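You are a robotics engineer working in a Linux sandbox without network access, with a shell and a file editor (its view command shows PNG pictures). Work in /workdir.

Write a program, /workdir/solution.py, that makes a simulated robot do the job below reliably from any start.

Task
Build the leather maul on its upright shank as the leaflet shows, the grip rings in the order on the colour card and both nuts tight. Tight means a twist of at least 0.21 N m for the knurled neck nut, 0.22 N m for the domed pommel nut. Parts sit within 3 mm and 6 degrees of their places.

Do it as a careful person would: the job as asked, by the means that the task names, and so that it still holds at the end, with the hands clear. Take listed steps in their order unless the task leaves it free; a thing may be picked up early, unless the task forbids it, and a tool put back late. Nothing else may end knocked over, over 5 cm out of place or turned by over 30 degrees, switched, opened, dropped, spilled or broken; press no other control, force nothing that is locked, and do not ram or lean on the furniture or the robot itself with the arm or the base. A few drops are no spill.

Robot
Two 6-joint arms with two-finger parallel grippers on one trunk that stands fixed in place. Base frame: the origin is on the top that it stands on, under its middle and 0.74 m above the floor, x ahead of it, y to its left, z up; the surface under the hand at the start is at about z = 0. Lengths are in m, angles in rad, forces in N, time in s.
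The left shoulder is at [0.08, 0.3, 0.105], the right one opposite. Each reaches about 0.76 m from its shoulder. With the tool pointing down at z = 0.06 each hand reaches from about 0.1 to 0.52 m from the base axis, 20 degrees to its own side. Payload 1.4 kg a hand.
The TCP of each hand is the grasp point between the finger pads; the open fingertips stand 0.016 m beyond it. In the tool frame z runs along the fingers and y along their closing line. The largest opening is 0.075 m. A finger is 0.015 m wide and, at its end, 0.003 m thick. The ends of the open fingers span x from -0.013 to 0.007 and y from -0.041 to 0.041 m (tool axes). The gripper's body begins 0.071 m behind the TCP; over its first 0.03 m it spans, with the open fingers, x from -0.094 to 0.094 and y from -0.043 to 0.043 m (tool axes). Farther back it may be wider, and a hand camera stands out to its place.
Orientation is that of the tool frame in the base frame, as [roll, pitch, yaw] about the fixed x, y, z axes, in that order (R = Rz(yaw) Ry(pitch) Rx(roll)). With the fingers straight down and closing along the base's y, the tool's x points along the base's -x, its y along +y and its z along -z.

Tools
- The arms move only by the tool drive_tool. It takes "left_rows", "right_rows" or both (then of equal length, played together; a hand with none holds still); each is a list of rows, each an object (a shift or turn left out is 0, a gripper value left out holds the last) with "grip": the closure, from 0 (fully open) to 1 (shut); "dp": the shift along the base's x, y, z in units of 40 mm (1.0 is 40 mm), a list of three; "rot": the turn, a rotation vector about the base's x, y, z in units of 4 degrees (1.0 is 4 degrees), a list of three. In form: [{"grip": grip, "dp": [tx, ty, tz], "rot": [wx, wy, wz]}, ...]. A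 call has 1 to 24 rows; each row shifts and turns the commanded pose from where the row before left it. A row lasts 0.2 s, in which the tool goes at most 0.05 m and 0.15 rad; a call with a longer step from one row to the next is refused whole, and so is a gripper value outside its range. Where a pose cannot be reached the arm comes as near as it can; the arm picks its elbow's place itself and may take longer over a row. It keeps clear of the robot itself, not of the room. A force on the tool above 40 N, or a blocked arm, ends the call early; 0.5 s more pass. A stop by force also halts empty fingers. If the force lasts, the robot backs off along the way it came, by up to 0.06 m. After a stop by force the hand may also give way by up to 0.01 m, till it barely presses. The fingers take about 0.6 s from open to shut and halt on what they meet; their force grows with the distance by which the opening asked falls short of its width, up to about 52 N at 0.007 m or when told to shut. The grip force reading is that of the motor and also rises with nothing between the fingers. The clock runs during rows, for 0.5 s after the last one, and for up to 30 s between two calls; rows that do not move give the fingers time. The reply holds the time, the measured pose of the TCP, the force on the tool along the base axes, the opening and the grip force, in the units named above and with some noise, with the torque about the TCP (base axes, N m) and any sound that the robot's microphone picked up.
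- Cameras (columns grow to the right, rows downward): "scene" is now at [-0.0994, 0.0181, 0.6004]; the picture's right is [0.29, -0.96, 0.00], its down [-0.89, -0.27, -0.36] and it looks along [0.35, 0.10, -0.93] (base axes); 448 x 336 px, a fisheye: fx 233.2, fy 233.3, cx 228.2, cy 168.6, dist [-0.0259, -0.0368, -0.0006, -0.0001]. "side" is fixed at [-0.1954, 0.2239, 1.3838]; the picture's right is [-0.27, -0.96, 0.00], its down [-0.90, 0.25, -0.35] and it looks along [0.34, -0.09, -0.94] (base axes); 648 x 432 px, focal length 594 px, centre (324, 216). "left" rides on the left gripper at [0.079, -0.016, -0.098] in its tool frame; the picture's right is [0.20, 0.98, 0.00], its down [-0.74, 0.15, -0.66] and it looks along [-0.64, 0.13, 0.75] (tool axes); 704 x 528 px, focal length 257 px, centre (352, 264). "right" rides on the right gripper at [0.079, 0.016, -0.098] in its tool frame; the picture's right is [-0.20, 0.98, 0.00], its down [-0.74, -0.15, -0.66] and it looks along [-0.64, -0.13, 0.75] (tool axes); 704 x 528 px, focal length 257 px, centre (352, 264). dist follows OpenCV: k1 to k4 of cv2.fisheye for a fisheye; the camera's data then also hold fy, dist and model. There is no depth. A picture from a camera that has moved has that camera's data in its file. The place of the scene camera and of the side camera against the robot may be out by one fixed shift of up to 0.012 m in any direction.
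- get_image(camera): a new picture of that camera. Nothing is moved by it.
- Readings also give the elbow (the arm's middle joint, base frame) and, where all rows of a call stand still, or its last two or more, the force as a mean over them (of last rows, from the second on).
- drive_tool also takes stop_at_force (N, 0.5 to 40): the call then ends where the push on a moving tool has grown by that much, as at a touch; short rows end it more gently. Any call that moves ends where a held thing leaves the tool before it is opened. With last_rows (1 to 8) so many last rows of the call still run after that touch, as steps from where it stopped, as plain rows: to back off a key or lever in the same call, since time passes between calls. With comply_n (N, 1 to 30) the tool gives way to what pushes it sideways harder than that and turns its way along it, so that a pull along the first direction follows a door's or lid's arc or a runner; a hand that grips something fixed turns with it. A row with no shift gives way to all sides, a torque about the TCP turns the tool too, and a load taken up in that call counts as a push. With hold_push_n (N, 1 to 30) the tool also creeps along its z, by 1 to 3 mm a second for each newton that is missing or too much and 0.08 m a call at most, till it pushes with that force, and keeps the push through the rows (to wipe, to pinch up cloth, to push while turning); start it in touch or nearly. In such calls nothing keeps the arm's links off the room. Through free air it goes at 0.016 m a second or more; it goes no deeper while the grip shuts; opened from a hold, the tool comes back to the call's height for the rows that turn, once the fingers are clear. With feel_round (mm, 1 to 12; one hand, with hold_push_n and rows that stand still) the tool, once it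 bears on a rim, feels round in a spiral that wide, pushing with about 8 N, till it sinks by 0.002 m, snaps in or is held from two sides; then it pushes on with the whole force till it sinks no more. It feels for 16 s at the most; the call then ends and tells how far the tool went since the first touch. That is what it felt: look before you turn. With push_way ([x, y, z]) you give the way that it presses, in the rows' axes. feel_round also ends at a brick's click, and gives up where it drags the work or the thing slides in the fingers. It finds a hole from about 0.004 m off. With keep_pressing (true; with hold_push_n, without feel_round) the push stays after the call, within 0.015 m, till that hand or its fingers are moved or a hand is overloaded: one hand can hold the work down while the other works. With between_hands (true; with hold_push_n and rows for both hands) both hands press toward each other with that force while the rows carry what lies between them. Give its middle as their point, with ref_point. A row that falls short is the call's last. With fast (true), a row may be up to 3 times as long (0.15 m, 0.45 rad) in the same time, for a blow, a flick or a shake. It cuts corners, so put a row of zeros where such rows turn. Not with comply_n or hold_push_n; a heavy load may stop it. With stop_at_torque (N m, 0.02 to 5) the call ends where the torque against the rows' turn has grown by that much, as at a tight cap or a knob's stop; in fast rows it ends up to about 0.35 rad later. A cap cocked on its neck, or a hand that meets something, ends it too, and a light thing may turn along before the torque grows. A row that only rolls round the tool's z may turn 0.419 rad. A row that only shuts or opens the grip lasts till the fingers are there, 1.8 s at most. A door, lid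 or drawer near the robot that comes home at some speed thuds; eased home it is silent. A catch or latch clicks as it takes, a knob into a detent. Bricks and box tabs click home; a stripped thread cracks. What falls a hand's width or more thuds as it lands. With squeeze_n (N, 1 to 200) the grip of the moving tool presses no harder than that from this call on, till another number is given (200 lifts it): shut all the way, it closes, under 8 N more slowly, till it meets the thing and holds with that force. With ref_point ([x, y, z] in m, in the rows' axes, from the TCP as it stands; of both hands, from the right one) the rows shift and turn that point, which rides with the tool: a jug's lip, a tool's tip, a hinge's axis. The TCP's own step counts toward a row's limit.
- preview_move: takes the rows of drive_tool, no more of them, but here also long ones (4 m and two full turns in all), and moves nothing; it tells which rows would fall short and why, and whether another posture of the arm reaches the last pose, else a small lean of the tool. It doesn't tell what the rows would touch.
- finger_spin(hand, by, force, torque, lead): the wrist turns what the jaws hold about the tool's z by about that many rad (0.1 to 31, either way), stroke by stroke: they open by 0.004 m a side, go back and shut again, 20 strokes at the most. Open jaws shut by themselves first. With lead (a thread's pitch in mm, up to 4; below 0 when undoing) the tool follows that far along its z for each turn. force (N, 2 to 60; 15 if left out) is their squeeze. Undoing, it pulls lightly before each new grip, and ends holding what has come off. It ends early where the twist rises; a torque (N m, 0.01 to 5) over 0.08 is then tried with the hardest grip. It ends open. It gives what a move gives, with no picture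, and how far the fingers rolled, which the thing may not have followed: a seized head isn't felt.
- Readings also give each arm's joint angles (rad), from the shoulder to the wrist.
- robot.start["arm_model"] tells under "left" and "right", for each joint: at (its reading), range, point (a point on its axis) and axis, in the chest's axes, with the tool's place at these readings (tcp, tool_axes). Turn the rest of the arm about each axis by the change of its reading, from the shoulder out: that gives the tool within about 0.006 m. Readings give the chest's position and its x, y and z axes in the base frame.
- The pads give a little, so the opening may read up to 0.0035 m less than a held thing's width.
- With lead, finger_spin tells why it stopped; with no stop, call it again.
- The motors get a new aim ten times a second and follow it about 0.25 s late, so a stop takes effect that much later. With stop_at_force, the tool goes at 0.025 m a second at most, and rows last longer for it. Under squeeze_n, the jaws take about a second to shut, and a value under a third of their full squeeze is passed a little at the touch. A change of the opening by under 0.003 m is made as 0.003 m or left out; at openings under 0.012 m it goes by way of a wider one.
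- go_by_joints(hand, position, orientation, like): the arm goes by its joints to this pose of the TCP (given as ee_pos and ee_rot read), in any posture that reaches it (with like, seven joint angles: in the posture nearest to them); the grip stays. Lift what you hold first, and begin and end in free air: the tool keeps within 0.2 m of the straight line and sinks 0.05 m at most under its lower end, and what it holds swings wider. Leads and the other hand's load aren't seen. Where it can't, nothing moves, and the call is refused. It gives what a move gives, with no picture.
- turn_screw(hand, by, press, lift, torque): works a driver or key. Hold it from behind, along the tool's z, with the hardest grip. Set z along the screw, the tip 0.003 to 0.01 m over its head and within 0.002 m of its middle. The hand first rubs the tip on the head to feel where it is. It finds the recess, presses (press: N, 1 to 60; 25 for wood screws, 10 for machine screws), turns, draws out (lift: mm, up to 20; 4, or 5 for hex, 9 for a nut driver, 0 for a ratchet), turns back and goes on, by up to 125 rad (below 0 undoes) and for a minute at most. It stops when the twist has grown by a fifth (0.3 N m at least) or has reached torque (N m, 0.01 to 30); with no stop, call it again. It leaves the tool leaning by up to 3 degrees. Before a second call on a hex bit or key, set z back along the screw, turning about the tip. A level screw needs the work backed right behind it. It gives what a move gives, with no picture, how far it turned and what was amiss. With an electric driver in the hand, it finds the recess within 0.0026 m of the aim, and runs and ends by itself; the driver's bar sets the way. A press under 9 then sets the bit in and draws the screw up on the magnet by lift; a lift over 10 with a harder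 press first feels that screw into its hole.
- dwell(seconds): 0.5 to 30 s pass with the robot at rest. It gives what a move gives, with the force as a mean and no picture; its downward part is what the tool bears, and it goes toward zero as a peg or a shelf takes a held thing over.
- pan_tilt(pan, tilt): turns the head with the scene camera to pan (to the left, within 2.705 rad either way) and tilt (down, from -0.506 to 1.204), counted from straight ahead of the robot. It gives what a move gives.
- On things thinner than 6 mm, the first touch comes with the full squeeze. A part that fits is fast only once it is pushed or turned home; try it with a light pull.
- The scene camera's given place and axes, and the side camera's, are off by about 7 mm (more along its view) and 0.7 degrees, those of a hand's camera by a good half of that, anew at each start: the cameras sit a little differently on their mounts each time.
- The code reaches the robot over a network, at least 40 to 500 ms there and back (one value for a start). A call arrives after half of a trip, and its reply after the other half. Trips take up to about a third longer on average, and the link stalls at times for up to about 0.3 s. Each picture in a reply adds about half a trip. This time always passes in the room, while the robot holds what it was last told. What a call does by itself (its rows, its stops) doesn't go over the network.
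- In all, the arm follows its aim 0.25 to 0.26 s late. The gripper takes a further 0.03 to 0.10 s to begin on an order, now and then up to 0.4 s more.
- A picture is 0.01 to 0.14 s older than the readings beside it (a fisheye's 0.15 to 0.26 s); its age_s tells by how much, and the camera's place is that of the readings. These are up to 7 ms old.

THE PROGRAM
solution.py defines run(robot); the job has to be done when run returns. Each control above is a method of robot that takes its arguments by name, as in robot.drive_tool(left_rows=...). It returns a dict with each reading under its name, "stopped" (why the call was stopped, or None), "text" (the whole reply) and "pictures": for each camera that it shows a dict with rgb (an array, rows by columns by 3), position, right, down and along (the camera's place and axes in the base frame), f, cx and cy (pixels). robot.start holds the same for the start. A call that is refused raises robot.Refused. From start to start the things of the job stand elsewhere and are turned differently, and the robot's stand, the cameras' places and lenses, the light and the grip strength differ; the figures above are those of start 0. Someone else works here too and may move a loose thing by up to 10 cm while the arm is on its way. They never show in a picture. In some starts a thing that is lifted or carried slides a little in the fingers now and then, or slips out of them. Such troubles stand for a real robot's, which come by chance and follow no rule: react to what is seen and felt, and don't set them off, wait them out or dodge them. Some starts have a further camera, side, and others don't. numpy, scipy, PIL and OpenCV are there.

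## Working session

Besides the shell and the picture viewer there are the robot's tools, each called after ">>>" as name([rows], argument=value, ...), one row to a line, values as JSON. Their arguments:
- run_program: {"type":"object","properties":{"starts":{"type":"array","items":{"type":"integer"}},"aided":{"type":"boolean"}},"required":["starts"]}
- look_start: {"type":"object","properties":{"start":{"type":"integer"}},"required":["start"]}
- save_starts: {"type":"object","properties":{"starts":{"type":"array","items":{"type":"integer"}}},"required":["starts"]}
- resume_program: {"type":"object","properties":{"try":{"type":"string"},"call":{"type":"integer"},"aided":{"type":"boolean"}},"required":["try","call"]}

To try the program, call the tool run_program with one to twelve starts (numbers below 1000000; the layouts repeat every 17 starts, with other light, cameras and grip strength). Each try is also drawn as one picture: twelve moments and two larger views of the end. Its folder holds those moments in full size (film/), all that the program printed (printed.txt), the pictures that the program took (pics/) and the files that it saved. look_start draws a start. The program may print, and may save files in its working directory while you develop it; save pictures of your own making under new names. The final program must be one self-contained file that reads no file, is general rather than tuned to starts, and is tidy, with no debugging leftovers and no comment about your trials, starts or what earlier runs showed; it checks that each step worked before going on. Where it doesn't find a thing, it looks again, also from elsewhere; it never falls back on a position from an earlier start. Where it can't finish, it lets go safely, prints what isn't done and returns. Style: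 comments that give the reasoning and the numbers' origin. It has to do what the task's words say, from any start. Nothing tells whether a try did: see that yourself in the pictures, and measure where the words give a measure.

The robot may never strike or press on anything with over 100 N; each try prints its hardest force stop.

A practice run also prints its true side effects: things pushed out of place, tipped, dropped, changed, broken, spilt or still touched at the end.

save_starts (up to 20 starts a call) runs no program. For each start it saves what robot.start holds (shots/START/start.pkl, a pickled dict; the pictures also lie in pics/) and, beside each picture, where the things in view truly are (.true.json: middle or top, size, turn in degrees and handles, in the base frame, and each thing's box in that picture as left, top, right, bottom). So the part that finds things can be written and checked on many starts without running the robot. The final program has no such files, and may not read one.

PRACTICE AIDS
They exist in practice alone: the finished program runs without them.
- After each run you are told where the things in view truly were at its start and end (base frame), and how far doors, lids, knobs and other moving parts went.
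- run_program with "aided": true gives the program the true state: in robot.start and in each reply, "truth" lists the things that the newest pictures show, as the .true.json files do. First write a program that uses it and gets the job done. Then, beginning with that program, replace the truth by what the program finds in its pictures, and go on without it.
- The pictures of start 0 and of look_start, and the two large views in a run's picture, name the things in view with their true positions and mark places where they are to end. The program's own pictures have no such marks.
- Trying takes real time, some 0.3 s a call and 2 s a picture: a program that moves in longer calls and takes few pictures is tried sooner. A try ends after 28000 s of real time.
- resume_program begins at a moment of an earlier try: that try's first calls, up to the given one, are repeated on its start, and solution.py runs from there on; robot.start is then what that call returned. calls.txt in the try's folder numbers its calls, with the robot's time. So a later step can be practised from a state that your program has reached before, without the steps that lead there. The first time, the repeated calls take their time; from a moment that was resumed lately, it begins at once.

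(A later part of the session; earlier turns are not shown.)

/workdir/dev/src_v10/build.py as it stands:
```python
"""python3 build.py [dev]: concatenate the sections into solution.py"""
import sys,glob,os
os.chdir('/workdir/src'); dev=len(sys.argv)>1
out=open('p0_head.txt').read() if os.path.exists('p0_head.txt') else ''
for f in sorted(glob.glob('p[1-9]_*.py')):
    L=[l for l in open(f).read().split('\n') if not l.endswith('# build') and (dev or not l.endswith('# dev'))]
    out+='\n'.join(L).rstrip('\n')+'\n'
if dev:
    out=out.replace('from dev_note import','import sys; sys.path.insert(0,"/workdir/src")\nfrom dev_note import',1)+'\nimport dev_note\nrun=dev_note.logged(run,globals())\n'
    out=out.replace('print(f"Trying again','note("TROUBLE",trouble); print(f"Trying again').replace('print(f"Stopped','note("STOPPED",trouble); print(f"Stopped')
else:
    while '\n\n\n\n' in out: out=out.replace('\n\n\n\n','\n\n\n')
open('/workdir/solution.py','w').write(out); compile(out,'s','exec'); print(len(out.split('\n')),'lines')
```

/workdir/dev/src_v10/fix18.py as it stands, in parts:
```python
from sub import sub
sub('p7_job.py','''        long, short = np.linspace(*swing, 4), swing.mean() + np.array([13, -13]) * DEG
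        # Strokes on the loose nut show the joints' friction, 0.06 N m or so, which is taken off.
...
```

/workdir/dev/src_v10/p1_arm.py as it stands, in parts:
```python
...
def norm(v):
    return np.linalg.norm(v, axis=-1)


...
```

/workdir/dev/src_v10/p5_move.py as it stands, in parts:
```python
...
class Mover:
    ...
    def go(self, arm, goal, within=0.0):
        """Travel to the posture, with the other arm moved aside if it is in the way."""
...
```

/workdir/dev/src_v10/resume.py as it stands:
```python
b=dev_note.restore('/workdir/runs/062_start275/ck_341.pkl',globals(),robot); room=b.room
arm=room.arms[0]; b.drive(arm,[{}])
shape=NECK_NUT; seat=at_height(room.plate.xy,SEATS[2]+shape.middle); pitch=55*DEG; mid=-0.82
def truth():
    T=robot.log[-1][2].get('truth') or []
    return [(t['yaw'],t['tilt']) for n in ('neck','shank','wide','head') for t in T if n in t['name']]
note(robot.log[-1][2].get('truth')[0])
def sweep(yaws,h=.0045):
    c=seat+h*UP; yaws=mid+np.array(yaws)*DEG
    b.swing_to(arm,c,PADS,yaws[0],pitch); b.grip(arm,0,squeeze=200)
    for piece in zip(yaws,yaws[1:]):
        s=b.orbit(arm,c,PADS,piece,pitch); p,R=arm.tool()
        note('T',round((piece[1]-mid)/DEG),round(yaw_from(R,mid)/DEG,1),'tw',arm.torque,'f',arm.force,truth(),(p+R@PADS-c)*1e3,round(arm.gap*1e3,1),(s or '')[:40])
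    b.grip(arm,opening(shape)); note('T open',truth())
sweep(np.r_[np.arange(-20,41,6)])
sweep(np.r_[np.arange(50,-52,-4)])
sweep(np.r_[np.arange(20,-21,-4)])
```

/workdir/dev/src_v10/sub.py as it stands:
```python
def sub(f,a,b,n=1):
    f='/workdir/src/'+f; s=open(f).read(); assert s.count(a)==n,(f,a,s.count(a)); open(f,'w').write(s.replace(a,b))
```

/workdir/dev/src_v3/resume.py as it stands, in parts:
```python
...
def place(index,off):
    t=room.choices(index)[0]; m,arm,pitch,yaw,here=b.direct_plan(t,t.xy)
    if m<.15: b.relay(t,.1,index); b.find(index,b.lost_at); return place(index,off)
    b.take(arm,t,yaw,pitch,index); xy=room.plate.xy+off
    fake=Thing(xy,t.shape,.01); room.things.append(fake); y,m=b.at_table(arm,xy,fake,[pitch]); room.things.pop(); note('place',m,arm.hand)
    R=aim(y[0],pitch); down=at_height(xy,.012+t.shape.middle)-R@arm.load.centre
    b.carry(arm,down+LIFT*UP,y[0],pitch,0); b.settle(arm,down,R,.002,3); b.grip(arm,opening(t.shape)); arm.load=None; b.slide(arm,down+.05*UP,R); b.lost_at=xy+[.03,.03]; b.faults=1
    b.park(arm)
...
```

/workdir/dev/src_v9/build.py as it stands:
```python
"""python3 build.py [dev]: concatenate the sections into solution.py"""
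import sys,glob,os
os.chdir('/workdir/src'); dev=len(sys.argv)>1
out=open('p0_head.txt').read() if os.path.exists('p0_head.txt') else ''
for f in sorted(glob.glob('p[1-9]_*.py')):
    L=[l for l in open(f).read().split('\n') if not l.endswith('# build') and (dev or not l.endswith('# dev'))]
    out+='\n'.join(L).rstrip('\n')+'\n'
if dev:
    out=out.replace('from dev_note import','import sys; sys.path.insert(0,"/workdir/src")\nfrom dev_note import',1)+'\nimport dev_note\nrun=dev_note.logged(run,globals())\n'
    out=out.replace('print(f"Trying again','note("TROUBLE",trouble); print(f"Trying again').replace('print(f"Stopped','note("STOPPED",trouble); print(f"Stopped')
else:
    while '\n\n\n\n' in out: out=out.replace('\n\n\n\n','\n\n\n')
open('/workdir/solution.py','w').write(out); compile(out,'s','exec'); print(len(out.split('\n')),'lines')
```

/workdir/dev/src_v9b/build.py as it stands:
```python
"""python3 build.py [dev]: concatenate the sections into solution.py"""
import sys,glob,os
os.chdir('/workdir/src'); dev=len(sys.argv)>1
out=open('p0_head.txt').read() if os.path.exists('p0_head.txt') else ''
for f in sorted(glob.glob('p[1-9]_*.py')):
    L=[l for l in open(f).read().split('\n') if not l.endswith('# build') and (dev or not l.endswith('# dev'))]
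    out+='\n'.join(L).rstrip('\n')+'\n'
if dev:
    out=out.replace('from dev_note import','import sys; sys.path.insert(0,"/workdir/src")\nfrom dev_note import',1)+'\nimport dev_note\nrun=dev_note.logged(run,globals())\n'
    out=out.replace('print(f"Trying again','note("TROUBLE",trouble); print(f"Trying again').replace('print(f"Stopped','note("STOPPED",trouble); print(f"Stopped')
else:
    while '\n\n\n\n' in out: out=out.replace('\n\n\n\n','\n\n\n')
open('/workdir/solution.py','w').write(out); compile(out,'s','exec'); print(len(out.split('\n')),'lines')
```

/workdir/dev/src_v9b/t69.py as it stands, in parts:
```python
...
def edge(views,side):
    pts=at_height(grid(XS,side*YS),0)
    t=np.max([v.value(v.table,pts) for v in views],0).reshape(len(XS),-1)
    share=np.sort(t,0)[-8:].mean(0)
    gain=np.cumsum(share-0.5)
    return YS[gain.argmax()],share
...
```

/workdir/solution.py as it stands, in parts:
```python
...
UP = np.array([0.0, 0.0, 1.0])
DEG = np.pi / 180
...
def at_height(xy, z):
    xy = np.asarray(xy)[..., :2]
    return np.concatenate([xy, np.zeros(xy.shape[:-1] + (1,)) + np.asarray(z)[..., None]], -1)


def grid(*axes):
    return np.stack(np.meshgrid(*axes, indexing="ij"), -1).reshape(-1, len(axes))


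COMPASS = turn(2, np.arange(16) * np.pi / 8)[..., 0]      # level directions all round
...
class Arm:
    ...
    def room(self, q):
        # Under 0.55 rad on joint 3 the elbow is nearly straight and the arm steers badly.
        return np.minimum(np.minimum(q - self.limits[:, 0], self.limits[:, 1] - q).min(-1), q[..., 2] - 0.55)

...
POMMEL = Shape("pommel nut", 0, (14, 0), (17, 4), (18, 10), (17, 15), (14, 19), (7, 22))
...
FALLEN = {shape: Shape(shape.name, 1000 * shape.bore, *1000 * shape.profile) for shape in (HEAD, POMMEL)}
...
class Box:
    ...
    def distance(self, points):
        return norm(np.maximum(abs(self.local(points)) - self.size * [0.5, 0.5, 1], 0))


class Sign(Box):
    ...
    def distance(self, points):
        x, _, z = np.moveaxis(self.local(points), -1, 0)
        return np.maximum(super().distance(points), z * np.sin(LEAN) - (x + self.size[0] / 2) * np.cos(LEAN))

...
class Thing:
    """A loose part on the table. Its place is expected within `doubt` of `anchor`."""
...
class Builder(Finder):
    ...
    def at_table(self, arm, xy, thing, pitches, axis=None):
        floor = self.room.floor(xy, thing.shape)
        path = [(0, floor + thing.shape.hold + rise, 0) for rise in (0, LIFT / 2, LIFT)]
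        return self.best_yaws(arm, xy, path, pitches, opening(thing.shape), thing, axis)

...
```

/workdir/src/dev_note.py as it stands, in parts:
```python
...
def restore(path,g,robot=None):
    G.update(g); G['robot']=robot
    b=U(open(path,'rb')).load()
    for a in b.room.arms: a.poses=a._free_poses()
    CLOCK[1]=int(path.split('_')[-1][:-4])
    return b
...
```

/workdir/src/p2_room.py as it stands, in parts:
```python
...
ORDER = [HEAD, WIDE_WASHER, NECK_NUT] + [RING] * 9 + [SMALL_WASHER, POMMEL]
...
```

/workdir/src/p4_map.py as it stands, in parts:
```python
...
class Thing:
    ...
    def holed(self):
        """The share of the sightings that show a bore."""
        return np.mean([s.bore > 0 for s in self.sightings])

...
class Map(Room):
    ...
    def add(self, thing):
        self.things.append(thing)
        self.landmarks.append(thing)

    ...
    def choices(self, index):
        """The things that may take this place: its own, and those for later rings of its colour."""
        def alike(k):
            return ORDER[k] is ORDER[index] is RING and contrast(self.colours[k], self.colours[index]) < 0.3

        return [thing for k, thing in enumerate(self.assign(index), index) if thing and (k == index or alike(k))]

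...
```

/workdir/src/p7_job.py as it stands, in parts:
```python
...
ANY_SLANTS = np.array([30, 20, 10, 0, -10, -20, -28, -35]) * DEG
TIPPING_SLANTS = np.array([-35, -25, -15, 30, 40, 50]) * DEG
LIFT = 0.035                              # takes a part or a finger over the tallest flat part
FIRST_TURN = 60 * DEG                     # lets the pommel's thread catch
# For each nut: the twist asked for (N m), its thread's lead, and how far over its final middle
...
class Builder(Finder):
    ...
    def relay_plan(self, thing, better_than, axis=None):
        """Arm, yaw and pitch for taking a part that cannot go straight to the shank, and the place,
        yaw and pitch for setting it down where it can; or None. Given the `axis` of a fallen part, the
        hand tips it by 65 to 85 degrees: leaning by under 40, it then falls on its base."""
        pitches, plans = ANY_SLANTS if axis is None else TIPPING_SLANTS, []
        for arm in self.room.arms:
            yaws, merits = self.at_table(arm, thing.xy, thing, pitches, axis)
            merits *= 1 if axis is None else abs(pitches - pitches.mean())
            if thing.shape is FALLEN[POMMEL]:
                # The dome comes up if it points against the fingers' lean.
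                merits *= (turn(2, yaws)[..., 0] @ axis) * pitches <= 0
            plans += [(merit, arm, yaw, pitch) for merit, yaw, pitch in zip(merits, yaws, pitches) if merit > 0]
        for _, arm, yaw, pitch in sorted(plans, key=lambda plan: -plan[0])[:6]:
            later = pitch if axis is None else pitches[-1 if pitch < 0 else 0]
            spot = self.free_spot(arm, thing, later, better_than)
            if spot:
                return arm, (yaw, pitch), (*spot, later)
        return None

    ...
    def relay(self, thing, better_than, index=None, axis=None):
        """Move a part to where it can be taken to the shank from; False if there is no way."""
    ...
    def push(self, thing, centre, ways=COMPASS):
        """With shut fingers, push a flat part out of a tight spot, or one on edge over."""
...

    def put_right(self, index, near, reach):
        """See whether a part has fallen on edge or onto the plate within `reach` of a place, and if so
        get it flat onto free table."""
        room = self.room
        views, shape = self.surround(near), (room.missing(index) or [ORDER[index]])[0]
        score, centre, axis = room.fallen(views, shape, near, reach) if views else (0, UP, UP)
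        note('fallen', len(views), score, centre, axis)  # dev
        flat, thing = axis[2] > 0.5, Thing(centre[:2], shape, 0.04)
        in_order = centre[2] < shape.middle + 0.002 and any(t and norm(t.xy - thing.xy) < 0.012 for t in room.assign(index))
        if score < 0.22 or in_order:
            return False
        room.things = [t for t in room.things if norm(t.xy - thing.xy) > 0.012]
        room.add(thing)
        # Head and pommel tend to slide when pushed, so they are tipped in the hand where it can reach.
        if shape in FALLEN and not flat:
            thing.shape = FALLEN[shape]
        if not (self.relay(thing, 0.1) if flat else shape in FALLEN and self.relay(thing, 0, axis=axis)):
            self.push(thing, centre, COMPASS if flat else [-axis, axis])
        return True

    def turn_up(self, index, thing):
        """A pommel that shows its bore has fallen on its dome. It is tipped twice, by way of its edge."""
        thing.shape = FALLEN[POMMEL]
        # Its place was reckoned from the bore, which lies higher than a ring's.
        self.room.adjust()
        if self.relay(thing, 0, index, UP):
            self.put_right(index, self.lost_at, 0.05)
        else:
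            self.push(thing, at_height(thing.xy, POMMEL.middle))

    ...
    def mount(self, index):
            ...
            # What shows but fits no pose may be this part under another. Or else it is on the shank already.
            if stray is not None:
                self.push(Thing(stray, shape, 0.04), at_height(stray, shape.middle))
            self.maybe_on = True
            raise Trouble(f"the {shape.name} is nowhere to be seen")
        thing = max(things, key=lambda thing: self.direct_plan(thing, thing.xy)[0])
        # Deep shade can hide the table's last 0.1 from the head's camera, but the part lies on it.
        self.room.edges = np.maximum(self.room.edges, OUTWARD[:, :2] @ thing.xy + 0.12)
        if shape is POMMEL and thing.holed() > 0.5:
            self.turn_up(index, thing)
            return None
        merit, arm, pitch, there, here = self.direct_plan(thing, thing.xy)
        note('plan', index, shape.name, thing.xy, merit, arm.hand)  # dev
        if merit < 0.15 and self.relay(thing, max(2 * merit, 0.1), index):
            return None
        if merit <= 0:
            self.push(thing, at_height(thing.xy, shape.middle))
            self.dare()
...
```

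```bash
cd /workdir/src; export OMP_NUM_THREADS=1; cat > t74.py <<'E'
import sys; sys.path.insert(0,'/workdir'); import solution as S, dev_note, numpy as np
from solution import *
dev_note.QUIET[0]=True
b=dev_note.restore('/workdir/runs/076_start313/ck_723.pkl',S.__dict__); room=b.room; b.tried=[]
P=np.array([-42,-40,-37,-35,50,53,55,58])*DEG
res=[]
for xy in grid(np.arange(.12,.55,.06),np.arange(-.36,.37,.09)):
    if room.plate.distance(at_height(xy,0))<.025: continue
    t=Thing(xy,FALLEN[POMMEL],.04)
    m=np.max([b.at_table(a,xy,t,P)[1] for a in room.arms],0); res.append(m); 
    print(xy,m.round(1))
res=np.array(res); print((res>0).mean(0),(res>.2).mean(0))
E
python3 t74.py | tail -70
```

```text
[ 0.12 -0.27] [ 0.   0.  -0.  -0.1 -1.4 -1.3 -1.1 -1.3]
[ 0.12 -0.18] [ 0.3  0.3  0.4  0.4  0.3 -0.2 -0.5 -0.9]
[ 0.12 -0.09] [ 0.4  0.4  0.5  0.6  0.3 -0.2 -0.5 -0.9]
[ 0.12 -0.  ] [-0.3 -0.2  0.1  0.2  0.3 -0.2 -0.5 -0.9]
[0.12 0.09] [ 0.3  0.3  0.5  0.6  0.3 -0.2 -0.5 -0.9]
[0.12 0.18] [ 0.4  0.4  0.5  0.5  0.3 -0.2 -0.5 -0.9]
[0.12 0.27] [-0.4 -0.5 -0.6 -0.6 -2.2 -2.  -1.8 -1.6]
[0.12 0.36] [-0.3 -0.3 -0.3 -0.4 -2.1 -2.2 -2.3 -2.4]
[ 0.18 -0.36] [ 0.3  0.4  0.4  0.5 -0.4 -0.5 -0.6 -1. ]
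[ 0.18 -0.27] [ 0.4  0.4  0.4  0.4  0.3 -0.2 -0.5 -0.9]
[ 0.18 -0.18] [ 0.4  0.4  0.5  0.6  0.3 -0.2 -0.5 -0.9]
[ 0.18 -0.09] [ 0.4  0.4  0.5  0.5  0.3 -0.2 -0.5 -0.9]
[ 0.18 -0.  ] [-0.5 -0.2 -0.1 -0.   0.3 -0.2 -0.5 -0.9]
[0.18 0.09] [ 0.6  0.7  0.8  0.8  0.3 -0.2 -0.5 -0.9]
[0.18 0.18] [ 0.6  0.6  0.7  0.7  0.3 -0.2 -0.5 -0.9]
[0.18 0.27] [ 0.5  0.5  0.5  0.5 -0.3 -0.2 -0.5 -0.9]
[0.18 0.36] [ 0.5  0.6  0.6  0.6 -0.6 -0.8 -1.  -1.2]
[ 0.24 -0.36] [ 0.5  0.5  0.6  0.6  0.2 -0.2 -0.5 -0.9]
[ 0.24 -0.27] [ 0.4  0.5  0.5  0.6  0.3 -0.2 -0.5 -0.9]
[ 0.24 -0.18] [ 0.5  0.5  0.6  0.6  0.3 -0.2 -0.5 -0.9]
[ 0.24 -0.09] [ 0.4  0.4  0.5  0.6  0.3 -0.2 -0.5 -0.9]
[ 0.24 -0.  ] [ 0.2  0.3  0.4  0.4  0.3 -0.2 -0.5 -0.9]
[0.24 0.09] [ 0.6  0.6  0.7  0.8  0.3 -0.2 -0.5 -0.9]
[0.24 0.18] [ 0.6  0.7  0.7  0.8  0.3 -0.2 -0.5 -0.9]
[0.24 0.27] [ 0.6  0.6  0.7  0.7  0.3 -0.2 -0.5 -0.9]
[0.24 0.36] [ 0.6  0.7  0.7  0.8  0.3 -0.2 -0.5 -0.9]
[ 0.3  -0.36] [ 0.4  0.5  0.6  0.6  0.3 -0.2 -0.5 -0.9]
[ 0.3  -0.27] [ 0.4  0.5  0.5  0.6  0.3 -0.2 -0.5 -0.9]
[ 0.3  -0.18] [ 0.3  0.4  0.5  0.5  0.3 -0.2 -0.5 -0.9]
[ 0.3  -0.09] [ 0.2  0.2  0.3  0.4  0.3 -0.2 -0.5 -0.9]
[0.3  0.09] [ 0.2  0.2  0.2  0.2  0.3 -0.2 -0.5 -0.9]
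[0.3  0.18] [ 0.6  0.6  0.7  0.8  0.3 -0.2 -0.5 -0.9]
[0.3  0.27] [ 0.6  0.7  0.7  0.8  0.3 -0.2 -0.5 -0.9]
[0.3  0.36] [ 0.6  0.7  0.7  0.8  0.3 -0.2 -0.5 -0.9]
[ 0.36 -0.36] [ 0.3  0.3  0.4  0.5  0.3 -0.2 -0.5 -0.9]
[ 0.36 -0.27] [ 0.3  0.3  0.4  0.5  0.3 -0.2 -0.5 -0.9]
[ 0.36 -0.18] [ 0.2  0.2  0.3  0.4  0.3 -0.2 -0.5 -0.9]
[ 0.36 -0.09] [-0.8 -0.5 -0.   0.1  0.3 -0.2 -0.5 -0.9]
[0.36 0.09] [ 0.2  0.3  0.3  0.3  0.3 -0.2 -0.5 -0.9]
[0.36 0.18] [ 0.4  0.5  0.6  0.6  0.3 -0.2 -0.5 -0.9]
[0.36 0.27] [ 0.5  0.6  0.6  0.7  0.3 -0.2 -0.5 -0.9]
[0.36 0.36] [ 0.5  0.6  0.6  0.7  0.3 -0.2 -0.5 -0.9]
[ 0.42 -0.36] [-0.   0.   0.1  0.2  0.3 -0.2 -0.5 -0.9]
[ 0.42 -0.27] [-0.1  0.   0.1  0.2  0.3 -0.2 -0.5 -0.9]
[ 0.42 -0.18] [-0.6 -0.5 -0.4 -0.3  0.3 -0.2 -0.5 -0.9]
[ 0.42 -0.09] [-1.2 -1.1 -1.1 -1.1  0.3 -0.2 -0.5 -0.9]
[ 0.42 -0.  ] [-1.3 -1.3 -0.9 -0.8  0.2 -0.2 -0.5 -0.9]
[0.42 0.09] [-0.2 -0.1  0.   0.1  0.3 -0.2 -0.5 -0.9]
[0.42 0.18] [ 0.2  0.2  0.3  0.4  0.3 -0.2 -0.5 -0.9]
[0.42 0.27] [ 0.3  0.3  0.4  0.5  0.3 -0.2 -0.5 -0.9]
[0.42 0.36] [ 0.3  0.3  0.4  0.5  0.3 -0.2 -0.5 -0.9]
[ 0.48 -0.36] [-1.1 -1.1 -1.1 -1.1  0.3 -0.2 -0.5 -0.9]
[ 0.48 -0.27] [-1.1 -1.1 -1.1 -1.1  0.3 -0.2 -0.5 -0.9]
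[ 0.48 -0.18] [-0.9 -0.8 -0.7 -0.6  0.3 -0.2 -0.5 -0.9]
[ 0.48 -0.09] [-1.1 -1.1 -1.1 -1.1  0.3 -0.2 -0.5 -0.9]
[ 0.48 -0.  ] [-1.2 -1.2 -1.1 -1.1  0.3 -0.2 -0.5 -0.9]
[0.48 0.09] [-1.3 -1.2 -1.2 -1.   0.3 -0.2 -0.5 -0.9]
[0.48 0.18] [-0.4 -0.4 -0.2 -0.2  0.3 -0.2 -0.5 -0.9]
[0.48 0.27] [-0.2 -0.1 -0.   0.   0.3 -0.2 -0.5 -0.9]
[0.48 0.36] [-0.2 -0.2 -0.1  0.   0.3 -0.2 -0.5 -0.9]
[ 0.54 -0.36] [-1.1 -1.1 -1.1 -1.1 -1.1 -1.1 -1.1 -1.1]
[ 0.54 -0.27] [-1.1 -1.1 -1.1 -1.1 -0.9 -0.9 -0.9 -1.1]
[ 0.54 -0.18] [-1.1 -1.1 -1.1 -1.1 -0.8 -0.8 -0.8 -1. ]
[ 0.54 -0.09] [-1.1 -1.1 -1.1 -1.1 -0.6 -0.6 -0.6 -0.9]
[ 0.54 -0.  ] [-1.4 -1.3 -1.1 -1.1  0.3 -0.2 -0.5 -0.9]
[0.54 0.09] [-1.2 -1.2 -1.1 -1.1  0.3 -0.2 -0.5 -0.9]
[0.54 0.18] [-1.2 -1.2 -1.2 -1.1  0.3 -0.2 -0.5 -0.9]
[0.54 0.27] [-1.2 -1.2 -1.2 -1.2  0.3 -0.2 -0.5 -0.9]
[0.54 0.36] [-1.2 -1.2 -1.2 -1.2  0.3 -0.2 -0.5 -0.9]
[0.57 0.6  0.61 0.66 0.84 0.   0.   0.  ] [0.5  0.54 0.54 0.56 0.84 0.   0.   0.  ]
```

```bash
cd /workdir/src; python3 - <<'E'
from sub import sub
f='p7_job.py'
sub(f,"""TIPPING_SLANTS = np.array([-35, -25, -15, 30, 40, 50]) * DEG
""","""TIPPING_SLANTS = np.array([-35, -25, -15, 30, 40, 50]) * DEG
SQUARE_SLANTS = np.array([-40, 50]) * DEG  # the pommel stays on edge only if set down square
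""")
sub(f,"""hand tips it by 65 to 85 degrees: leaning by under 40, it then falls on its base.\"\"\"
        pitches, plans = ANY_SLANTS if axis is None else TIPPING_SLANTS, []
""","""hand tips it by 65 to 90 degrees: leaning by under 40, it then falls on its base.\"\"\"
        pitches, plans = ANY_SLANTS if axis is None else SQUARE_SLANTS if axis is UP else TIPPING_SLANTS, []
""")
sub(f,"""    def put_right(self, index, near, reach):
        \"\"\"See whether a part has fallen on edge or onto the plate within `reach` of a place, and if so
        get it flat onto free table.\"\"\"""","""    def put_right(self, index, near, reach, top=None):
        \"\"\"See whether a part has fallen on edge or onto the plate within `reach` of a place, and if so
        get it flat onto free table. The views hardly tell which way its `top` points, so that can be given.\"\"\"""")
sub(f,"""        if score < 0.22 or in_order:
            return False
        room.things = [t for t in room.things if norm(t.xy - thing.xy) > 0.012]
        room.add(thing)
        # Head and pommel tend to slide when pushed, so they are tipped in the hand where it can reach.
        if shape in FALLEN and not flat:
            thing.shape = FALLEN[shape]
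        if not (self.relay(thing, 0.1) if flat else shape in FALLEN and self.relay(thing, 0, axis=axis)):
            self.push(thing, centre, COMPASS if flat else [-axis, axis])
        return True
""","""        if score < 0.22 or in_order or self.upturned(index):
            return False
        # Head and pommel tend to slide when pushed, so they are tipped in the hand where it can reach.
        tipped = shape in FALLEN and not flat
        # Taken for a standing one, such a part is on the map up to 0.04 from its place.
        room.things = [t for t in room.things if norm(t.xy - thing.xy) > (0.04 if tipped and t.shape is shape else 0.012)]
        room.add(thing)
        if tipped:
            thing.shape, axis = FALLEN[shape], -axis if top is not None and axis @ top < 0 else axis
        if not (self.relay(thing, 0.1) if flat else tipped and self.relay(thing, 0, axis=axis)):
            self.push(thing, centre, COMPASS if flat else [-axis, axis])
        return True

    def upturned(self, index):
        \"\"\"Whether the part wanted is the pommel and shows its bore, and so has fallen on its dome.\"\"\"
        return ORDER[index] is POMMEL and any(thing.holed() > 0.5 for thing in self.room.choices(index))
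""")
sub(f,"""        \"\"\"A pommel that shows its bore has fallen on its dome. It is tipped twice, by way of its edge.\"\"\"""",
"""        \"\"\"Get the pommel off its dome. It is tipped twice, by way of its edge.\"\"\"""")
sub(f,"""            self.put_right(index, self.lost_at, 0.05)
""","""            # The dome now points the way that the fingers leant as they let go.
            self.put_right(index, self.lost_at, 0.05, top=self.tried[-1][2][:, 2])
""")
sub(f,"""        if shape is POMMEL and thing.holed() > 0.5:
            self.turn_up""","""        if self.upturned(index):
            self.turn_up""")
E
python3 build.py dev; sed -i 's/keep=GG\[.TIPPING_SLANTS.\]/keep=GG["SQUARE_SLANTS"]/; s/GG\[.TIPPING_SLANTS.\]/GG["SQUARE_SLANTS"]/g' resume.py; grep -n SLANTS resume.py; echo "076_start313 723 0" > case
```

```text
2415 lines
10:    thing=room.choices(13)[0]; GG=Builder.relay_plan.__globals__; keep=GG["SQUARE_SLANTS"]
12:        GG["SQUARE_SLANTS"]=np.array([-35,30,35,40])*DEG
13:        arm,here,there=b.relay_plan(thing,0,UP); GG["SQUARE_SLANTS"]=keep
```

>>> resume_program(try="076_start313", call=723, aided=true)

```text
start 313: the program ran to its end; ended at 1388 s after 124 calls; force stops 0; side effects: maul pommel is still touched; picture: runs/077_start313/film.png
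truly, at the start (base frame, m): maul head middle [0.464, 0.027, 0.03], turned 13.0 degrees; wide brass washer middle [0.158, 0.102, 0.004], turned -156.0 degrees; leather grip ring middle [0.387, -0.152, 0.005], turned -38.0 degrees; leather grip ring middle [0.312, 0.249, 0.005], turned -111.0 degrees; leather grip ring middle [0.396, -0.26, 0.005], turned -89.0 degrees; leather grip ring middle [0.539, 0.009, 0.005], turned -180.0 degrees; leather grip ring middle [0.349, 0.362, 0.005], turned 84.0 degrees; leather grip ring middle [0.289, 0.192, 0.005], turned -26.0 degrees; leather grip ring middle [0.379, -0.074, 0.005], turned 47.0 degrees; leather grip ring middle [0.189, -0.16, 0.005], turned 89.0 degrees; leather grip ring middle [0.235, -0.038, 0.005], turned 5.0 degrees; small brass washer middle [0.226, 0.093, 0.004], turned -123.0 degrees; knurled neck nut middle [0.23, -0.289, 0.007], turned -180.0 degrees; domed pommel nut middle [0.116, -0.04, 0.011], turned -104.0 degrees; leaflet middle [0.58, -0.269, 0.133], turned -93.0 degrees; colour card middle [0.61, 0.246, 0.068], turned -87.0 degrees
truly, at the end (base frame, m): maul head middle [0.33, 0.009, 0.05], turned -3.0 degrees; wide brass washer middle [0.33, 0.009, 0.084], turned -105.0 degrees; leather grip ring middle [0.33, 0.01, 0.157], turned -173.0 degrees; leather grip ring middle [0.33, 0.01, 0.107], turned -42.0 degrees; leather grip ring middle [0.33, 0.01, 0.167], turned -2.0 degrees; leather grip ring middle [0.33, 0.01, 0.177], turned 116.0 degrees; leather grip ring middle [0.33, 0.01, 0.187], turned -3.0 degrees; small brass washer middle [0.33, 0.009, 0.196], turned -148.0 degrees; knurled neck nut middle [0.33, 0.01, 0.095], turned -107.0 degrees; domed pommel nut middle [0.308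, 0.15, 0.039], turned -73.0 degrees; maul shank middle [0.33, 0.01, 0.11], turned -91.0 degrees; colour card middle [0.61, 0.246, 0.068], turned -87.0 degrees; leaflet middle [0.58, -0.269, 0.133], turned -93.0 degrees
741 after take 50 [([0.393, 0.097, 0.039], 178)]
750 after set_down -40 [([0.354, 0.143, 0.018], 90)]
771 after push []
789 after take -40 [([0.34, 0.121, 0.045], 179)]
797 after set_down 50 [([0.328, 0.14, 0.018], 90)]
820 after take -15 [([0.33, 0.139, 0.052], 90)]
828 after set_down 50 [([0.319, 0.143, 0.011], 0)]
847 after take 35 [([0.308, 0.15, 0.039], 3)]
end [1388.1, 847] 25 79
```

```bash
cd /workdir/runs/077_start313; grep -v "checkpoint\| gap \|scan \|assign " notes.txt | cut -c1-200 | head -50
```

```text
[1193s #729] assigned [13.]
[1193s #729] relay [0.41 0.09] [0.36 0.14] [-31.11  50.    55.91 -40.  ]
[1204s #738] take pommel nut left -31 50 off [0.81 0.04 0.47] map [0.17 0.15]
[1207s #741] after take 50 [([0.393, 0.097, 0.039], 178)]
[1207s #741] carry [22, 1, 1] 0.018
[1220s #750] after set_down -40 [([0.354, 0.143, 0.018], 90)]
[1250s #764] fallen 5 0.605 [0.36 0.14 0.02] [-0.51 -0.86  0.  ]
[1250s #764] topple left [0.36 0.14 0.02] 2 [0.38 0.17 0.03] [0.35 0.12 0.03]
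[1265s #771] after push []
[1276s #777] assigned [14.]
[1276s #777] relay [0.35 0.11] [0.34 0.14] [ 50.94 -40.   -29.76  50.  ]
[1290s #786] take pommel nut left 51 -40 off [-0.45 -0.19 -0.24] map [-0.02 -0.04]
[1294s #789] after take -40 [([0.34, 0.121, 0.045], 179)]
[1294s #789] carry [21, 1, 1] 0.024
[1306s #797] after set_down 50 [([0.328, 0.14, 0.018], 90)]
[1340s #811] fallen 5 0.674 [0.33 0.14 0.02] [ 0.86 -0.51  0.  ]
[1340s #811] relay [0.33 0.14] [0.34 0.14] [-23.83 -15.    -8.76  50.  ]
[1350s #817] take pommel nut left -24 -15 off [ 0.25 -0.13 -0.12] map [0. 0.]
[1353s #820] after take -15 [([0.33, 0.139, 0.052], 90)]
[1353s #820] carry [12, 1, 1] 0.025
[1363s #828] after set_down 50 [([0.319, 0.143, 0.011], 0)]
[1374s #834] assigned [0.]
[1374s #834] plan 13 pommel nut [0.33 0.14] 0.763 left
[1385s #844] take pommel nut left -45 35 off [ 1.61 -0.78  1.68] map [ 0.28 -0.44]
[1388s #847] after take 35 [([0.308, 0.15, 0.039], 3)]
```

```bash
cd /workdir/src; echo "067_start315 624 2" > case
```

```text
(no output)
```

>>> resume_program(try="067_start315", call=624, aided=true)

```text
start 315: the program ran to its end; ended at 1326 s after 171 calls; force stops 0; side effects: maul pommel is still touched; picture: runs/078_start315/film.png
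truly, at the start (base frame, m): maul head middle [0.387, -0.168, 0.03], turned -8.0 degrees; wide brass washer middle [0.226, 0.26, 0.004], turned -120.0 degrees; leather grip ring middle [0.448, -0.382, 0.005], turned 78.0 degrees; leather grip ring middle [0.446, 0.135, 0.005], turned 10.0 degrees; leather grip ring middle [0.407, 0.017, 0.005], turned 156.0 degrees; leather grip ring middle [0.41, -0.065, 0.005], turned -147.0 degrees; leather grip ring middle [0.368, 0.195, 0.005], turned 118.0 degrees; leather grip ring middle [0.456, -0.247, 0.005], turned 153.0 degrees; leather grip ring middle [0.135, 0.007, 0.005], turned 22.0 degrees; leather grip ring middle [0.27, -0.125, 0.005], turned 166.0 degrees; leather grip ring middle [0.235, 0.171, 0.005], turned 148.0 degrees; small brass washer middle [0.294, 0.119, 0.004], turned 20.0 degrees; knurled neck nut middle [0.368, -0.295, 0.007], turned 108.0 degrees; domed pommel nut middle [0.143, -0.079, 0.011], turned -36.0 degrees; colour card middle [0.482, 0.279, 0.068], turned -102.0 degrees; leaflet middle [0.599, -0.24, 0.133], turned -90.0 degrees
truly, at the end (base frame, m): maul head middle [0.33, 0.01, 0.05], turned 9.0 degrees; wide brass washer middle [0.331, 0.01, 0.084], turned 141.0 degrees; leather grip ring middle [0.33, 0.011, 0.137], turned 138.0 degrees; leather grip ring middle [0.33, 0.01, 0.177], turned -98.0 degrees; leather grip ring middle [0.33, 0.01, 0.167], turned 70.0 degrees; leather grip ring middle [0.33, 0.01, 0.157], turned 164.0 degrees; leather grip ring middle [0.33, 0.01, 0.147], turned 90.0 degrees; leather grip ring middle [0.33, 0.01, 0.107], turned -166.0 degrees; leather grip ring middle [0.33, 0.01, 0.127], turned 55.0 degrees; leather grip ring middle [0.33, 0.01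, 0.117], turned -171.0 degrees; leather grip ring middle [0.33, 0.01, 0.187], turned 127.0 degrees; small brass washer middle [0.33, 0.01, 0.196], turned 10.0 degrees; knurled neck nut middle [0.33, 0.01, 0.095], turned 124.0 degrees; domed pommel nut middle [0.34, -0.264, 0.037], turned 62.0 degrees; leaflet middle [0.599, -0.24, 0.133], turned -90.0 degrees; maul shank middle [0.33, 0.01, 0.11], turned -91.0 degrees
staging the fingers did not close on the pommel nut
639 flipped [([0.143, -0.094, 0.011], 0)]
660 flipped [([0.148, -0.131, 0.011], 180)]
staging the right arm was stopped (stopped in row 10 (right hand): the held thing left the tool; the commanded pose is now the measured one)
672 moved [([0.272, -0.228, 0.011], 180)]
683 after take -40 [([0.274, -0.229, 0.045], 179)]
692 after set_down 50 [([0.278, -0.224, 0.018], 90)]
716 after take -15 [([0.28, -0.224, 0.054], 90)]
Trying again: the right arm was stopped on its way (stopped in row 18 (right hand): the held thing left the tool; the commanded pose is now the measured one).
744 after take -40 [([0.347, -0.26, 0.045], 179)]
752 after set_down 50 [([0.356, -0.266, 0.018], 90)]
773 after take -15 [([0.357, -0.265, 0.052], 90)]
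781 after set_down 50 [([0.349, -0.262, 0.011], 0)]
795 after take 40 [([0.34, -0.264, 0.037], 3)]
end [1326.2, 795] 32 128
```

```bash
cd /workdir/src; echo "066_start303 633 4" > case
```

```text
(no output)
```

>>> resume_program(try="066_start303", call=633, aided=true)

```text
start 303: the program ran to its end; ended at 1914 s after 380 calls; force stops 0; side effects: none; picture: runs/079_start303/film.png
truly, at the start (base frame, m): maul head middle [0.334, 0.575, 0.03], turned -81.0 degrees; wide brass washer middle [0.137, 0.498, 0.004], turned -81.0 degrees; leather grip ring middle [0.275, 0.111, 0.005], turned 138.0 degrees; leather grip ring middle [0.194, 0.195, 0.005], turned 104.0 degrees; leather grip ring middle [0.234, 0.021, 0.005], turned -177.0 degrees; leather grip ring middle [0.426, 0.491, 0.005], turned 120.0 degrees; leather grip ring middle [0.285, 0.319, 0.005], turned -43.0 degrees; leather grip ring middle [0.435, 0.334, 0.005], turned 91.0 degrees; leather grip ring middle [0.413, 0.122, 0.005], turned -151.0 degrees; leather grip ring middle [0.265, -0.039, 0.005], turned -40.0 degrees; leather grip ring middle [0.513, 0.249, 0.005], turned -86.0 degrees; small brass washer middle [0.371, -0.005, 0.004], turned 151.0 degrees; knurled neck nut middle [0.145, 0.046, 0.007], turned -118.0 degrees; domed pommel nut middle [0.35, 0.06, 0.011], turned 166.0 degrees; maul shank middle [0.33, 0.21, 0.11], turned -90.0 degrees; colour card middle [0.622, 0.416, 0.068], turned -102.0 degrees
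truly, at the end (base frame, m): maul head middle [0.331, 0.21, 0.05], turned -141.0 degrees; wide brass washer middle [0.33, 0.21, 0.084], turned 95.0 degrees; leather grip ring middle [0.33, 0.21, 0.157], turned 97.0 degrees; leather grip ring middle [0.33, 0.21, 0.177], turned 80.0 degrees; leather grip ring middle [0.33, 0.21, 0.127], turned -139.0 degrees; leather grip ring middle [0.33, 0.21, 0.107], turned 72.0 degrees; leather grip ring middle [0.33, 0.21, 0.147], turned -33.0 degrees; leather grip ring middle [0.33, 0.21, 0.137], turned 65.0 degrees; leather grip ring middle [0.33, 0.21, 0.167], turned -173.0 degrees; leather grip ring middle [0.33, 0.21, 0.117], turned -1.0 degrees; leather grip ring middle [0.33, 0.21, 0.187], turned -88.0 degrees; small brass washer middle [0.33, 0.21, 0.195], turned 173.0 degrees; knurled neck nut middle [0.33, 0.21, 0.095], turned -94.0 degrees; domed pommel nut middle [0.33, 0.21, 0.21], turned 168.0 degrees; maul shank middle [0.33, 0.21, 0.11], turned -91.0 degrees
660 flipped [([0.323, 0.079, 0.011], 180)]
686 moved [([0.163, -0.016, 0.011], 180)]
698 after take -40 [([0.164, -0.016, 0.043], 179)]
707 after set_down 50 [([0.166, -0.018, 0.018], 90)]
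731 after take 40 [([0.163, -0.022, 0.052], 89)]
740 after set_down -35 [([0.173, -0.021, 0.011], 0)]
757 after take 40 [([0.169, -0.015, 0.038], 2)]
Trying again: the left arm was stopped (stopped in row 8 (left hand): the held thing left the tool; the commanded pose is now the measured one).
790 after take 40 [([0.185, 0.057, 0.039], 2)]
Trying again: the left arm was stopped (stopped in row 4 (left hand): the held thing left the tool; the commanded pose is now the measured one).
807 after take 40 [([0.183, 0.066, 0.041], 2)]
The pommel nut is tight at 0.48 N m.
end [1914.0, 1013] 36 447
```

```bash
cd /workdir/src; ls inject flip stop_after force_resume 2>&1 | cut -c1-60; python3 build.py; python3 unused.py; cd ..; awk 'length>120' solution.py | wc -l; awk '{ if (length>m) m=length } END {print m}' solution.py; grep -n "# dev\|# build\|note(\|checkpoint\|dev_note\|truth\|open(\|pickle" solution.py | head; diff dev/final_v7.py solution.py; ls runs | tail -3
```

```text
ls: cannot access 'inject': No such file or directory
ls: cannot access 'flip': No such file or directory
ls: cannot access 'stop_after': No such file or directory
ls: cannot access 'force_resume': No such file or directory
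2367 lines
attrs never read set()
long []
15
124
306,308c306,308
< # On its side the head has to be pinched at the height of its axis.
< LYING_HEAD = Shape("head", 6.2, *HEAD.profile * 1000)
< LYING_HEAD.hold = 0.022
---
> # On their sides, head and pommel are pinched just under their axes; on its dome, the pommel by its rim.
> FALLEN = {shape: Shape(shape.name, 1000 * shape.bore, *1000 * shape.profile) for shape in (HEAD, POMMEL)}
> FALLEN[HEAD].hold, FALLEN[POMMEL].hold = 0.022, 0.016
842a843,846
>     def holed(self):
>         """The share of the sightings that show a bore."""
>         return np.mean([s.bore > 0 for s in self.sightings])
> 
847d850
<         holed = len(bores) / len(self.sightings)
851,852c854,855
<             return cost + 12 * holed
<         return cost + (min(((np.median(bores) - shape.bore) / 0.0006) ** 2, 9) if bores else 0) + 4 * (1 - holed)
---
>             return cost + 12 * self.holed()
>         return cost + (min(((np.median(bores) - shape.bore) / 0.0006) ** 2, 9) if bores else 0) + 4 * (1 - self.holed())
1559a1563
> SQUARE_SLANTS = np.array([-40, 50]) * DEG  # the pommel stays on edge only if set down square
1691,1693c1695,1697
<         yaw and pitch for setting it down where it can; or None. If the head lies along a level
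<         `axis`, the hand tips it by 65 degrees or more: leaning by under 40, it falls on its base."""
<         pitches, plans = ANY_SLANTS if axis is None else TIPPING_SLANTS, []
---
>         yaw and pitch for setting it down where it can; or None. Given the `axis` of a fallen part, the
>         hand tips it by 65 to 90 degrees: leaning by under 40, it then falls on its base."""
>         pitches, plans = ANY_SLANTS if axis is None else SQUARE_SLANTS if axis is UP else TIPPING_SLANTS, []
1696a1701,1703
>             if thing.shape is FALLEN[POMMEL]:
>                 # The dome comes up if it points against the fingers' lean.
>                 merits *= (turn(2, yaws)[..., 0] @ axis) * pitches <= 0
1779c1786
<         self.grip(arm, 0, squeeze=45 if shape in (HEAD, LYING_HEAD) else 30)
---
>         self.grip(arm, 0, squeeze=45 if shape in (HEAD, FALLEN[HEAD]) else 30)
1856c1863
<     def put_right(self, index, near, reach):
---
>     def put_right(self, index, near, reach, top=None):
1858c1865
<         get it flat onto free table."""
---
>         get it flat onto free table. The views hardly tell which way its `top` points, so that can be given."""
1864c1871
<         if score < 0.22 or in_order:
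---
>         if score < 0.22 or in_order or self.upturned(index):
1866c1873,1876
<         room.things = [t for t in room.things if norm(t.xy - thing.xy) > 0.012]
---
>         # Head and pommel tend to slide when pushed, so they are tipped in the hand where it can reach.
>         tipped = shape in FALLEN and not flat
>         # Taken for a standing one, such a part is on the map up to 0.04 from its place.
>         room.things = [t for t in room.things if norm(t.xy - thing.xy) > (0.04 if tipped and t.shape is shape else 0.012)]
1868,1873c1878,1881
<         if shape is HEAD and not flat:
<             thing.shape = LYING_HEAD
<         # Where no hand can tip the head, a push may, and at least gives it another place.
<         if not (self.relay(thing, 0.1) if flat else shape is HEAD and self.relay(thing, 0, axis=axis)):
<             # The pommel has to fall on its base.
<             self.push(thing, centre, COMPASS if flat else [-axis] if shape is POMMEL else [-axis, axis])
---
>         if tipped:
>             thing.shape, axis = FALLEN[shape], -axis if top is not None and axis @ top < 0 else axis
>         if not (self.relay(thing, 0.1) if flat else tipped and self.relay(thing, 0, axis=axis)):
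>             self.push(thing, centre, COMPASS if flat else [-axis, axis])
1875a1884,1898
>     def upturned(self, index):
>         """Whether the part wanted is the pommel and shows its bore, and so has fallen on its dome."""
>         return ORDER[index] is POMMEL and any(thing.holed() > 0.5 for thing in self.room.choices(index))
> 
>     def turn_up(self, index, thing):
>         """Get the pommel off its dome. It is tipped twice, by way of its edge."""
>         thing.shape = FALLEN[POMMEL]
>         # Its place was reckoned from the bore, which lies higher than a ring's.
>         self.room.adjust()
>         if self.relay(thing, 0, index, UP):
>             # The dome now points the way that the fingers leant as they let go.
>             self.put_right(index, self.lost_at, 0.05, top=self.tried[-1][2][:, 2])
>         else:
>             self.push(thing, at_height(thing.xy, POMMEL.middle))
> 
2100a2124,2126
>         if self.upturned(index):
>             self.turn_up(index, thing)
>             return None
2185c2211
<         Returns the arm used, whether the nut is tight, and whether it turned without end."""
---
>         Returns the arm used, the twist if the nut is tight, and whether it turned without end."""
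2209c2235,2237
<         return arm, sum(twist > wanted for twist in tight[1:]) >= 2, turns >= 9
---
>         # A twist counts once two of the short strokes have reached it.
>         twist = sorted([0, 0] + tight[1:])[-2]
>         return arm, twist if twist > wanted else None, turns >= 9
2245c2273
<         arm, tight, endless = self.tighten(index) if shape in NUTS else (arm, False, False)
---
>         arm, twist, endless = self.tighten(index) if shape in NUTS else (arm, None, False)
2251c2279
<         if tight:
---
>         if twist:
2252a2281
>             print(f"The {shape.name} is tight at {twist:.2f} N m.")
2254c2283
<                 print(f"The {shape.name} is tight, but seems to stand {1000 * rise:.0f} mm over its seat.")
---
>                 print(f"But it seems to stand {1000 * rise:.0f} mm over its seat.")
077_start313
078_start315
079_start303
```

```bash
cd /workdir; awk 'length>120 {print FILENAME":"FNR": "$0}' src/p[0-9]_* | grep -v "# dev$"
```

```text
src/p2_room.py:135:         return np.min([norm(hand - shoulder) - 0.042, norm(hand[..., None, :] - upper_arm[..., None, :, :]).min(-1) - 0.032,
src/p3_see.py:159:             scores.append((np.tanh(contrast(inner, outer) / 0.15) * np.where((outer - inner).mean(-1) > 0, 1, 0.5)).mean(1))
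src/p3_see.py:331:         groups.append((print_on_paper, *(card.face(STRIPE_MIDDLE + side * (0.032 + k * slack), STRIPES) for k in (-1, 1))))
src/p4_map.py:174:             free = np.minimum(cylinder_distance(spots, posts), self.box_distance(spots, self.plate)) > 0.5 * shape.radius
src/p4_map.py:201:         near = np.r_[self.card.xy, self.card.yaw] + grid(*[np.linspace(-1, 1, 21)] * 2, [-0.04, 0, 0.04]) * [0.02, 0.02, 1]
src/p4_map.py:342:                 slopes[np.arange(len(q)), :, 2 * count + 2 * index + i] = (misses(errors, xy + step) - miss)[:len(q)] / 1e-6
src/p5_move.py:25:             stopped = reply["stopped"] or next((line for line in reply["text"].splitlines() if FELL_SHORT in line), None)
src/p6_look.py:108:                 around = grid(*[np.linspace(-span, span, 13)] * 2, np.linspace(-1, 1, 7) * min(span / box.size[1] * 2, 0.2))
src/p6_look.py:134:         while len(used) < 2 and thing in self.room.things and self.look_at(arm, points, merit, used, 2 * thing.shape.bulk):
src/p7_job.py:279:         behind, travel = (shape.radius + 0.014, 2 * shape.radius) if flat else (shape.middle + 0.02, shape.radius + 0.005)
src/p7_job.py:327:         in_order = centre[2] < shape.middle + 0.002 and any(t and norm(t.xy - thing.xy) < 0.012 for t in room.assign(index))
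src/p7_job.py:333:         room.things = [t for t in room.things if norm(t.xy - thing.xy) > (0.04 if tipped and t.shape is shape else 0.012)]
src/p7_job.py:373:                 path = np.vstack([np.linspace(a, b, count + 1)[1:] for a, b, count in zip(corners, corners[1:], counts)])
src/p7_job.py:458:         finger = min((p + arm.finger(side) @ R.T for side in (1, -1)), key=lambda corners: norm(corners.mean(0) - view.p))
src/p7_job.py:462:         scores = np.array([view.seek(centre + load.shape.points @ each.T, shifts @ [across, UP], finger) for each in axes])
```

```bash
cd /workdir/src; cp -r ../src ../dev/src_v11 2>/dev/null; python3 build.py >/dev/null; cp ../solution.py /tmp/before.py; sed -n 133,137p p2_room.py; sed -n 156,160p p3_see.py; sed -n 329,332p p3_see.py;  sed -n 338,343p p4_map.py; sed -n 23,26p p5_move.py; sed -n 106,110p p6_look.py; sed -n 370,375p p7_job.py; sed -n 456,463p p7_job.py
```

```text
        hand, upper_arm = centres[..., :-len(LINK_RADII), :], centres[..., -5:, :]
        shoulder = arm.foot + turn(2, q[..., :1]) @ [0.033, 0, 0.105]
        return np.min([norm(hand - shoulder) - 0.042, norm(hand[..., None, :] - upper_arm[..., None, :, :]).min(-1) - 0.032,
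                       *(box.distance(hand) for box in self.guarded), base_distance(hand, arm.foot)], 0)

            outlines.append((uv, normals))
            inner, outer = (sample(self.tone, shifts[:, None] + uv + k * normals) for k in (-2, 2))
            # The finger is darker than nearly all that lies behind it, unless its pad gleams.
            scores.append((np.tanh(contrast(inner, outer) / 0.15) * np.where((outer - inner).mean(-1) > 0, 1, 0.5)).mean(1))
        # A pad that mirrors the table hardly shows. But the camera's roll is known to 0.35 degrees,
    for side, end in ((-1, STRIPES[0]), (1, STRIPES[-1])):
        groups.append((print_on_paper, *(card.face(across, end + side * (0.005 + k * slack)) for k in (-1, 1))))
        groups.append((print_on_paper, *(card.face(STRIPE_MIDDLE + side * (0.032 + k * slack), STRIPES) for k in (-1, 1))))
    return groups
            slopes = np.zeros(miss.shape + x.shape)
            for i, step in enumerate(1e-6 * np.eye(count)):
                slopes[..., first + i] = (misses(errors + step, xy) - miss) / 1e-6
            for i, step in enumerate(1e-6 * np.eye(2)):
                slopes[np.arange(len(q)), :, 2 * count + 2 * index + i] = (misses(errors, xy + step) - miss)[:len(q)] / 1e-6
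            # Sightings far outside the rest count less.
                each.read(reply)
            # A row that the robot will not finish ends the call too, but is told only in words.
            stopped = reply["stopped"] or next((line for line in reply["text"].splitlines() if FELL_SHORT in line), None)
            if stopped:
            pose = np.r_[box.xy, box.yaw]
            for slack, span in ((0.006, 0.036), (0.003, 0.006), (0.0015, 0.002)):
                around = grid(*[np.linspace(-span, span, 13)] * 2, np.linspace(-1, 1, 7) * min(span / box.size[1] * 2, 0.2))
                pose = best_pose(views, template(box.size, slack), pose + around)[0]
            note('refined', (pose[:2] - box.xy) * 1e3, (pose[2] - box.yaw) / DEG, pose[:2] * 1e3)  # dev
                                    [*spot, goal[2] + 0.01, yaw, pitch], [*goal, yaw, pitch]])
                # A row goes 0.025 m or turns 0.1 rad at most.
                counts = (norm(np.diff(corners, axis=0) / [0.025, 0.025, 0.025, 0.1, 0.1]) + 1).astype(int)
                path = np.vstack([np.linspace(a, b, count + 1)[1:] for a, b, count in zip(corners, corners[1:], counts)])
                q, room = arm.solve(path[:, :3], aim(*path[:, 3:].T))
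                if room.min() > 0.03:
        centre = p + R @ load.centre
        across = view.across(centre)
        finger = min((p + arm.finger(side) @ R.T for side in (1, -1)), key=lambda corners: norm(corners.mean(0) - view.p))
        shifts = grid(np.arange(-0.01, 0.0101, 0.00025), np.arange(-0.01, 0.0101, 0.0005))
        tilts = np.arange(-15, 16, 3) * DEG
        axes = R @ turn(1, tilts) @ load.axes
        scores = np.array([view.seek(centre + load.shape.points @ each.T, shifts @ [across, UP], finger) for each in axes])
        # Of fits that are nearly as good, the one nearest to how the part was taken is likeliest.
```

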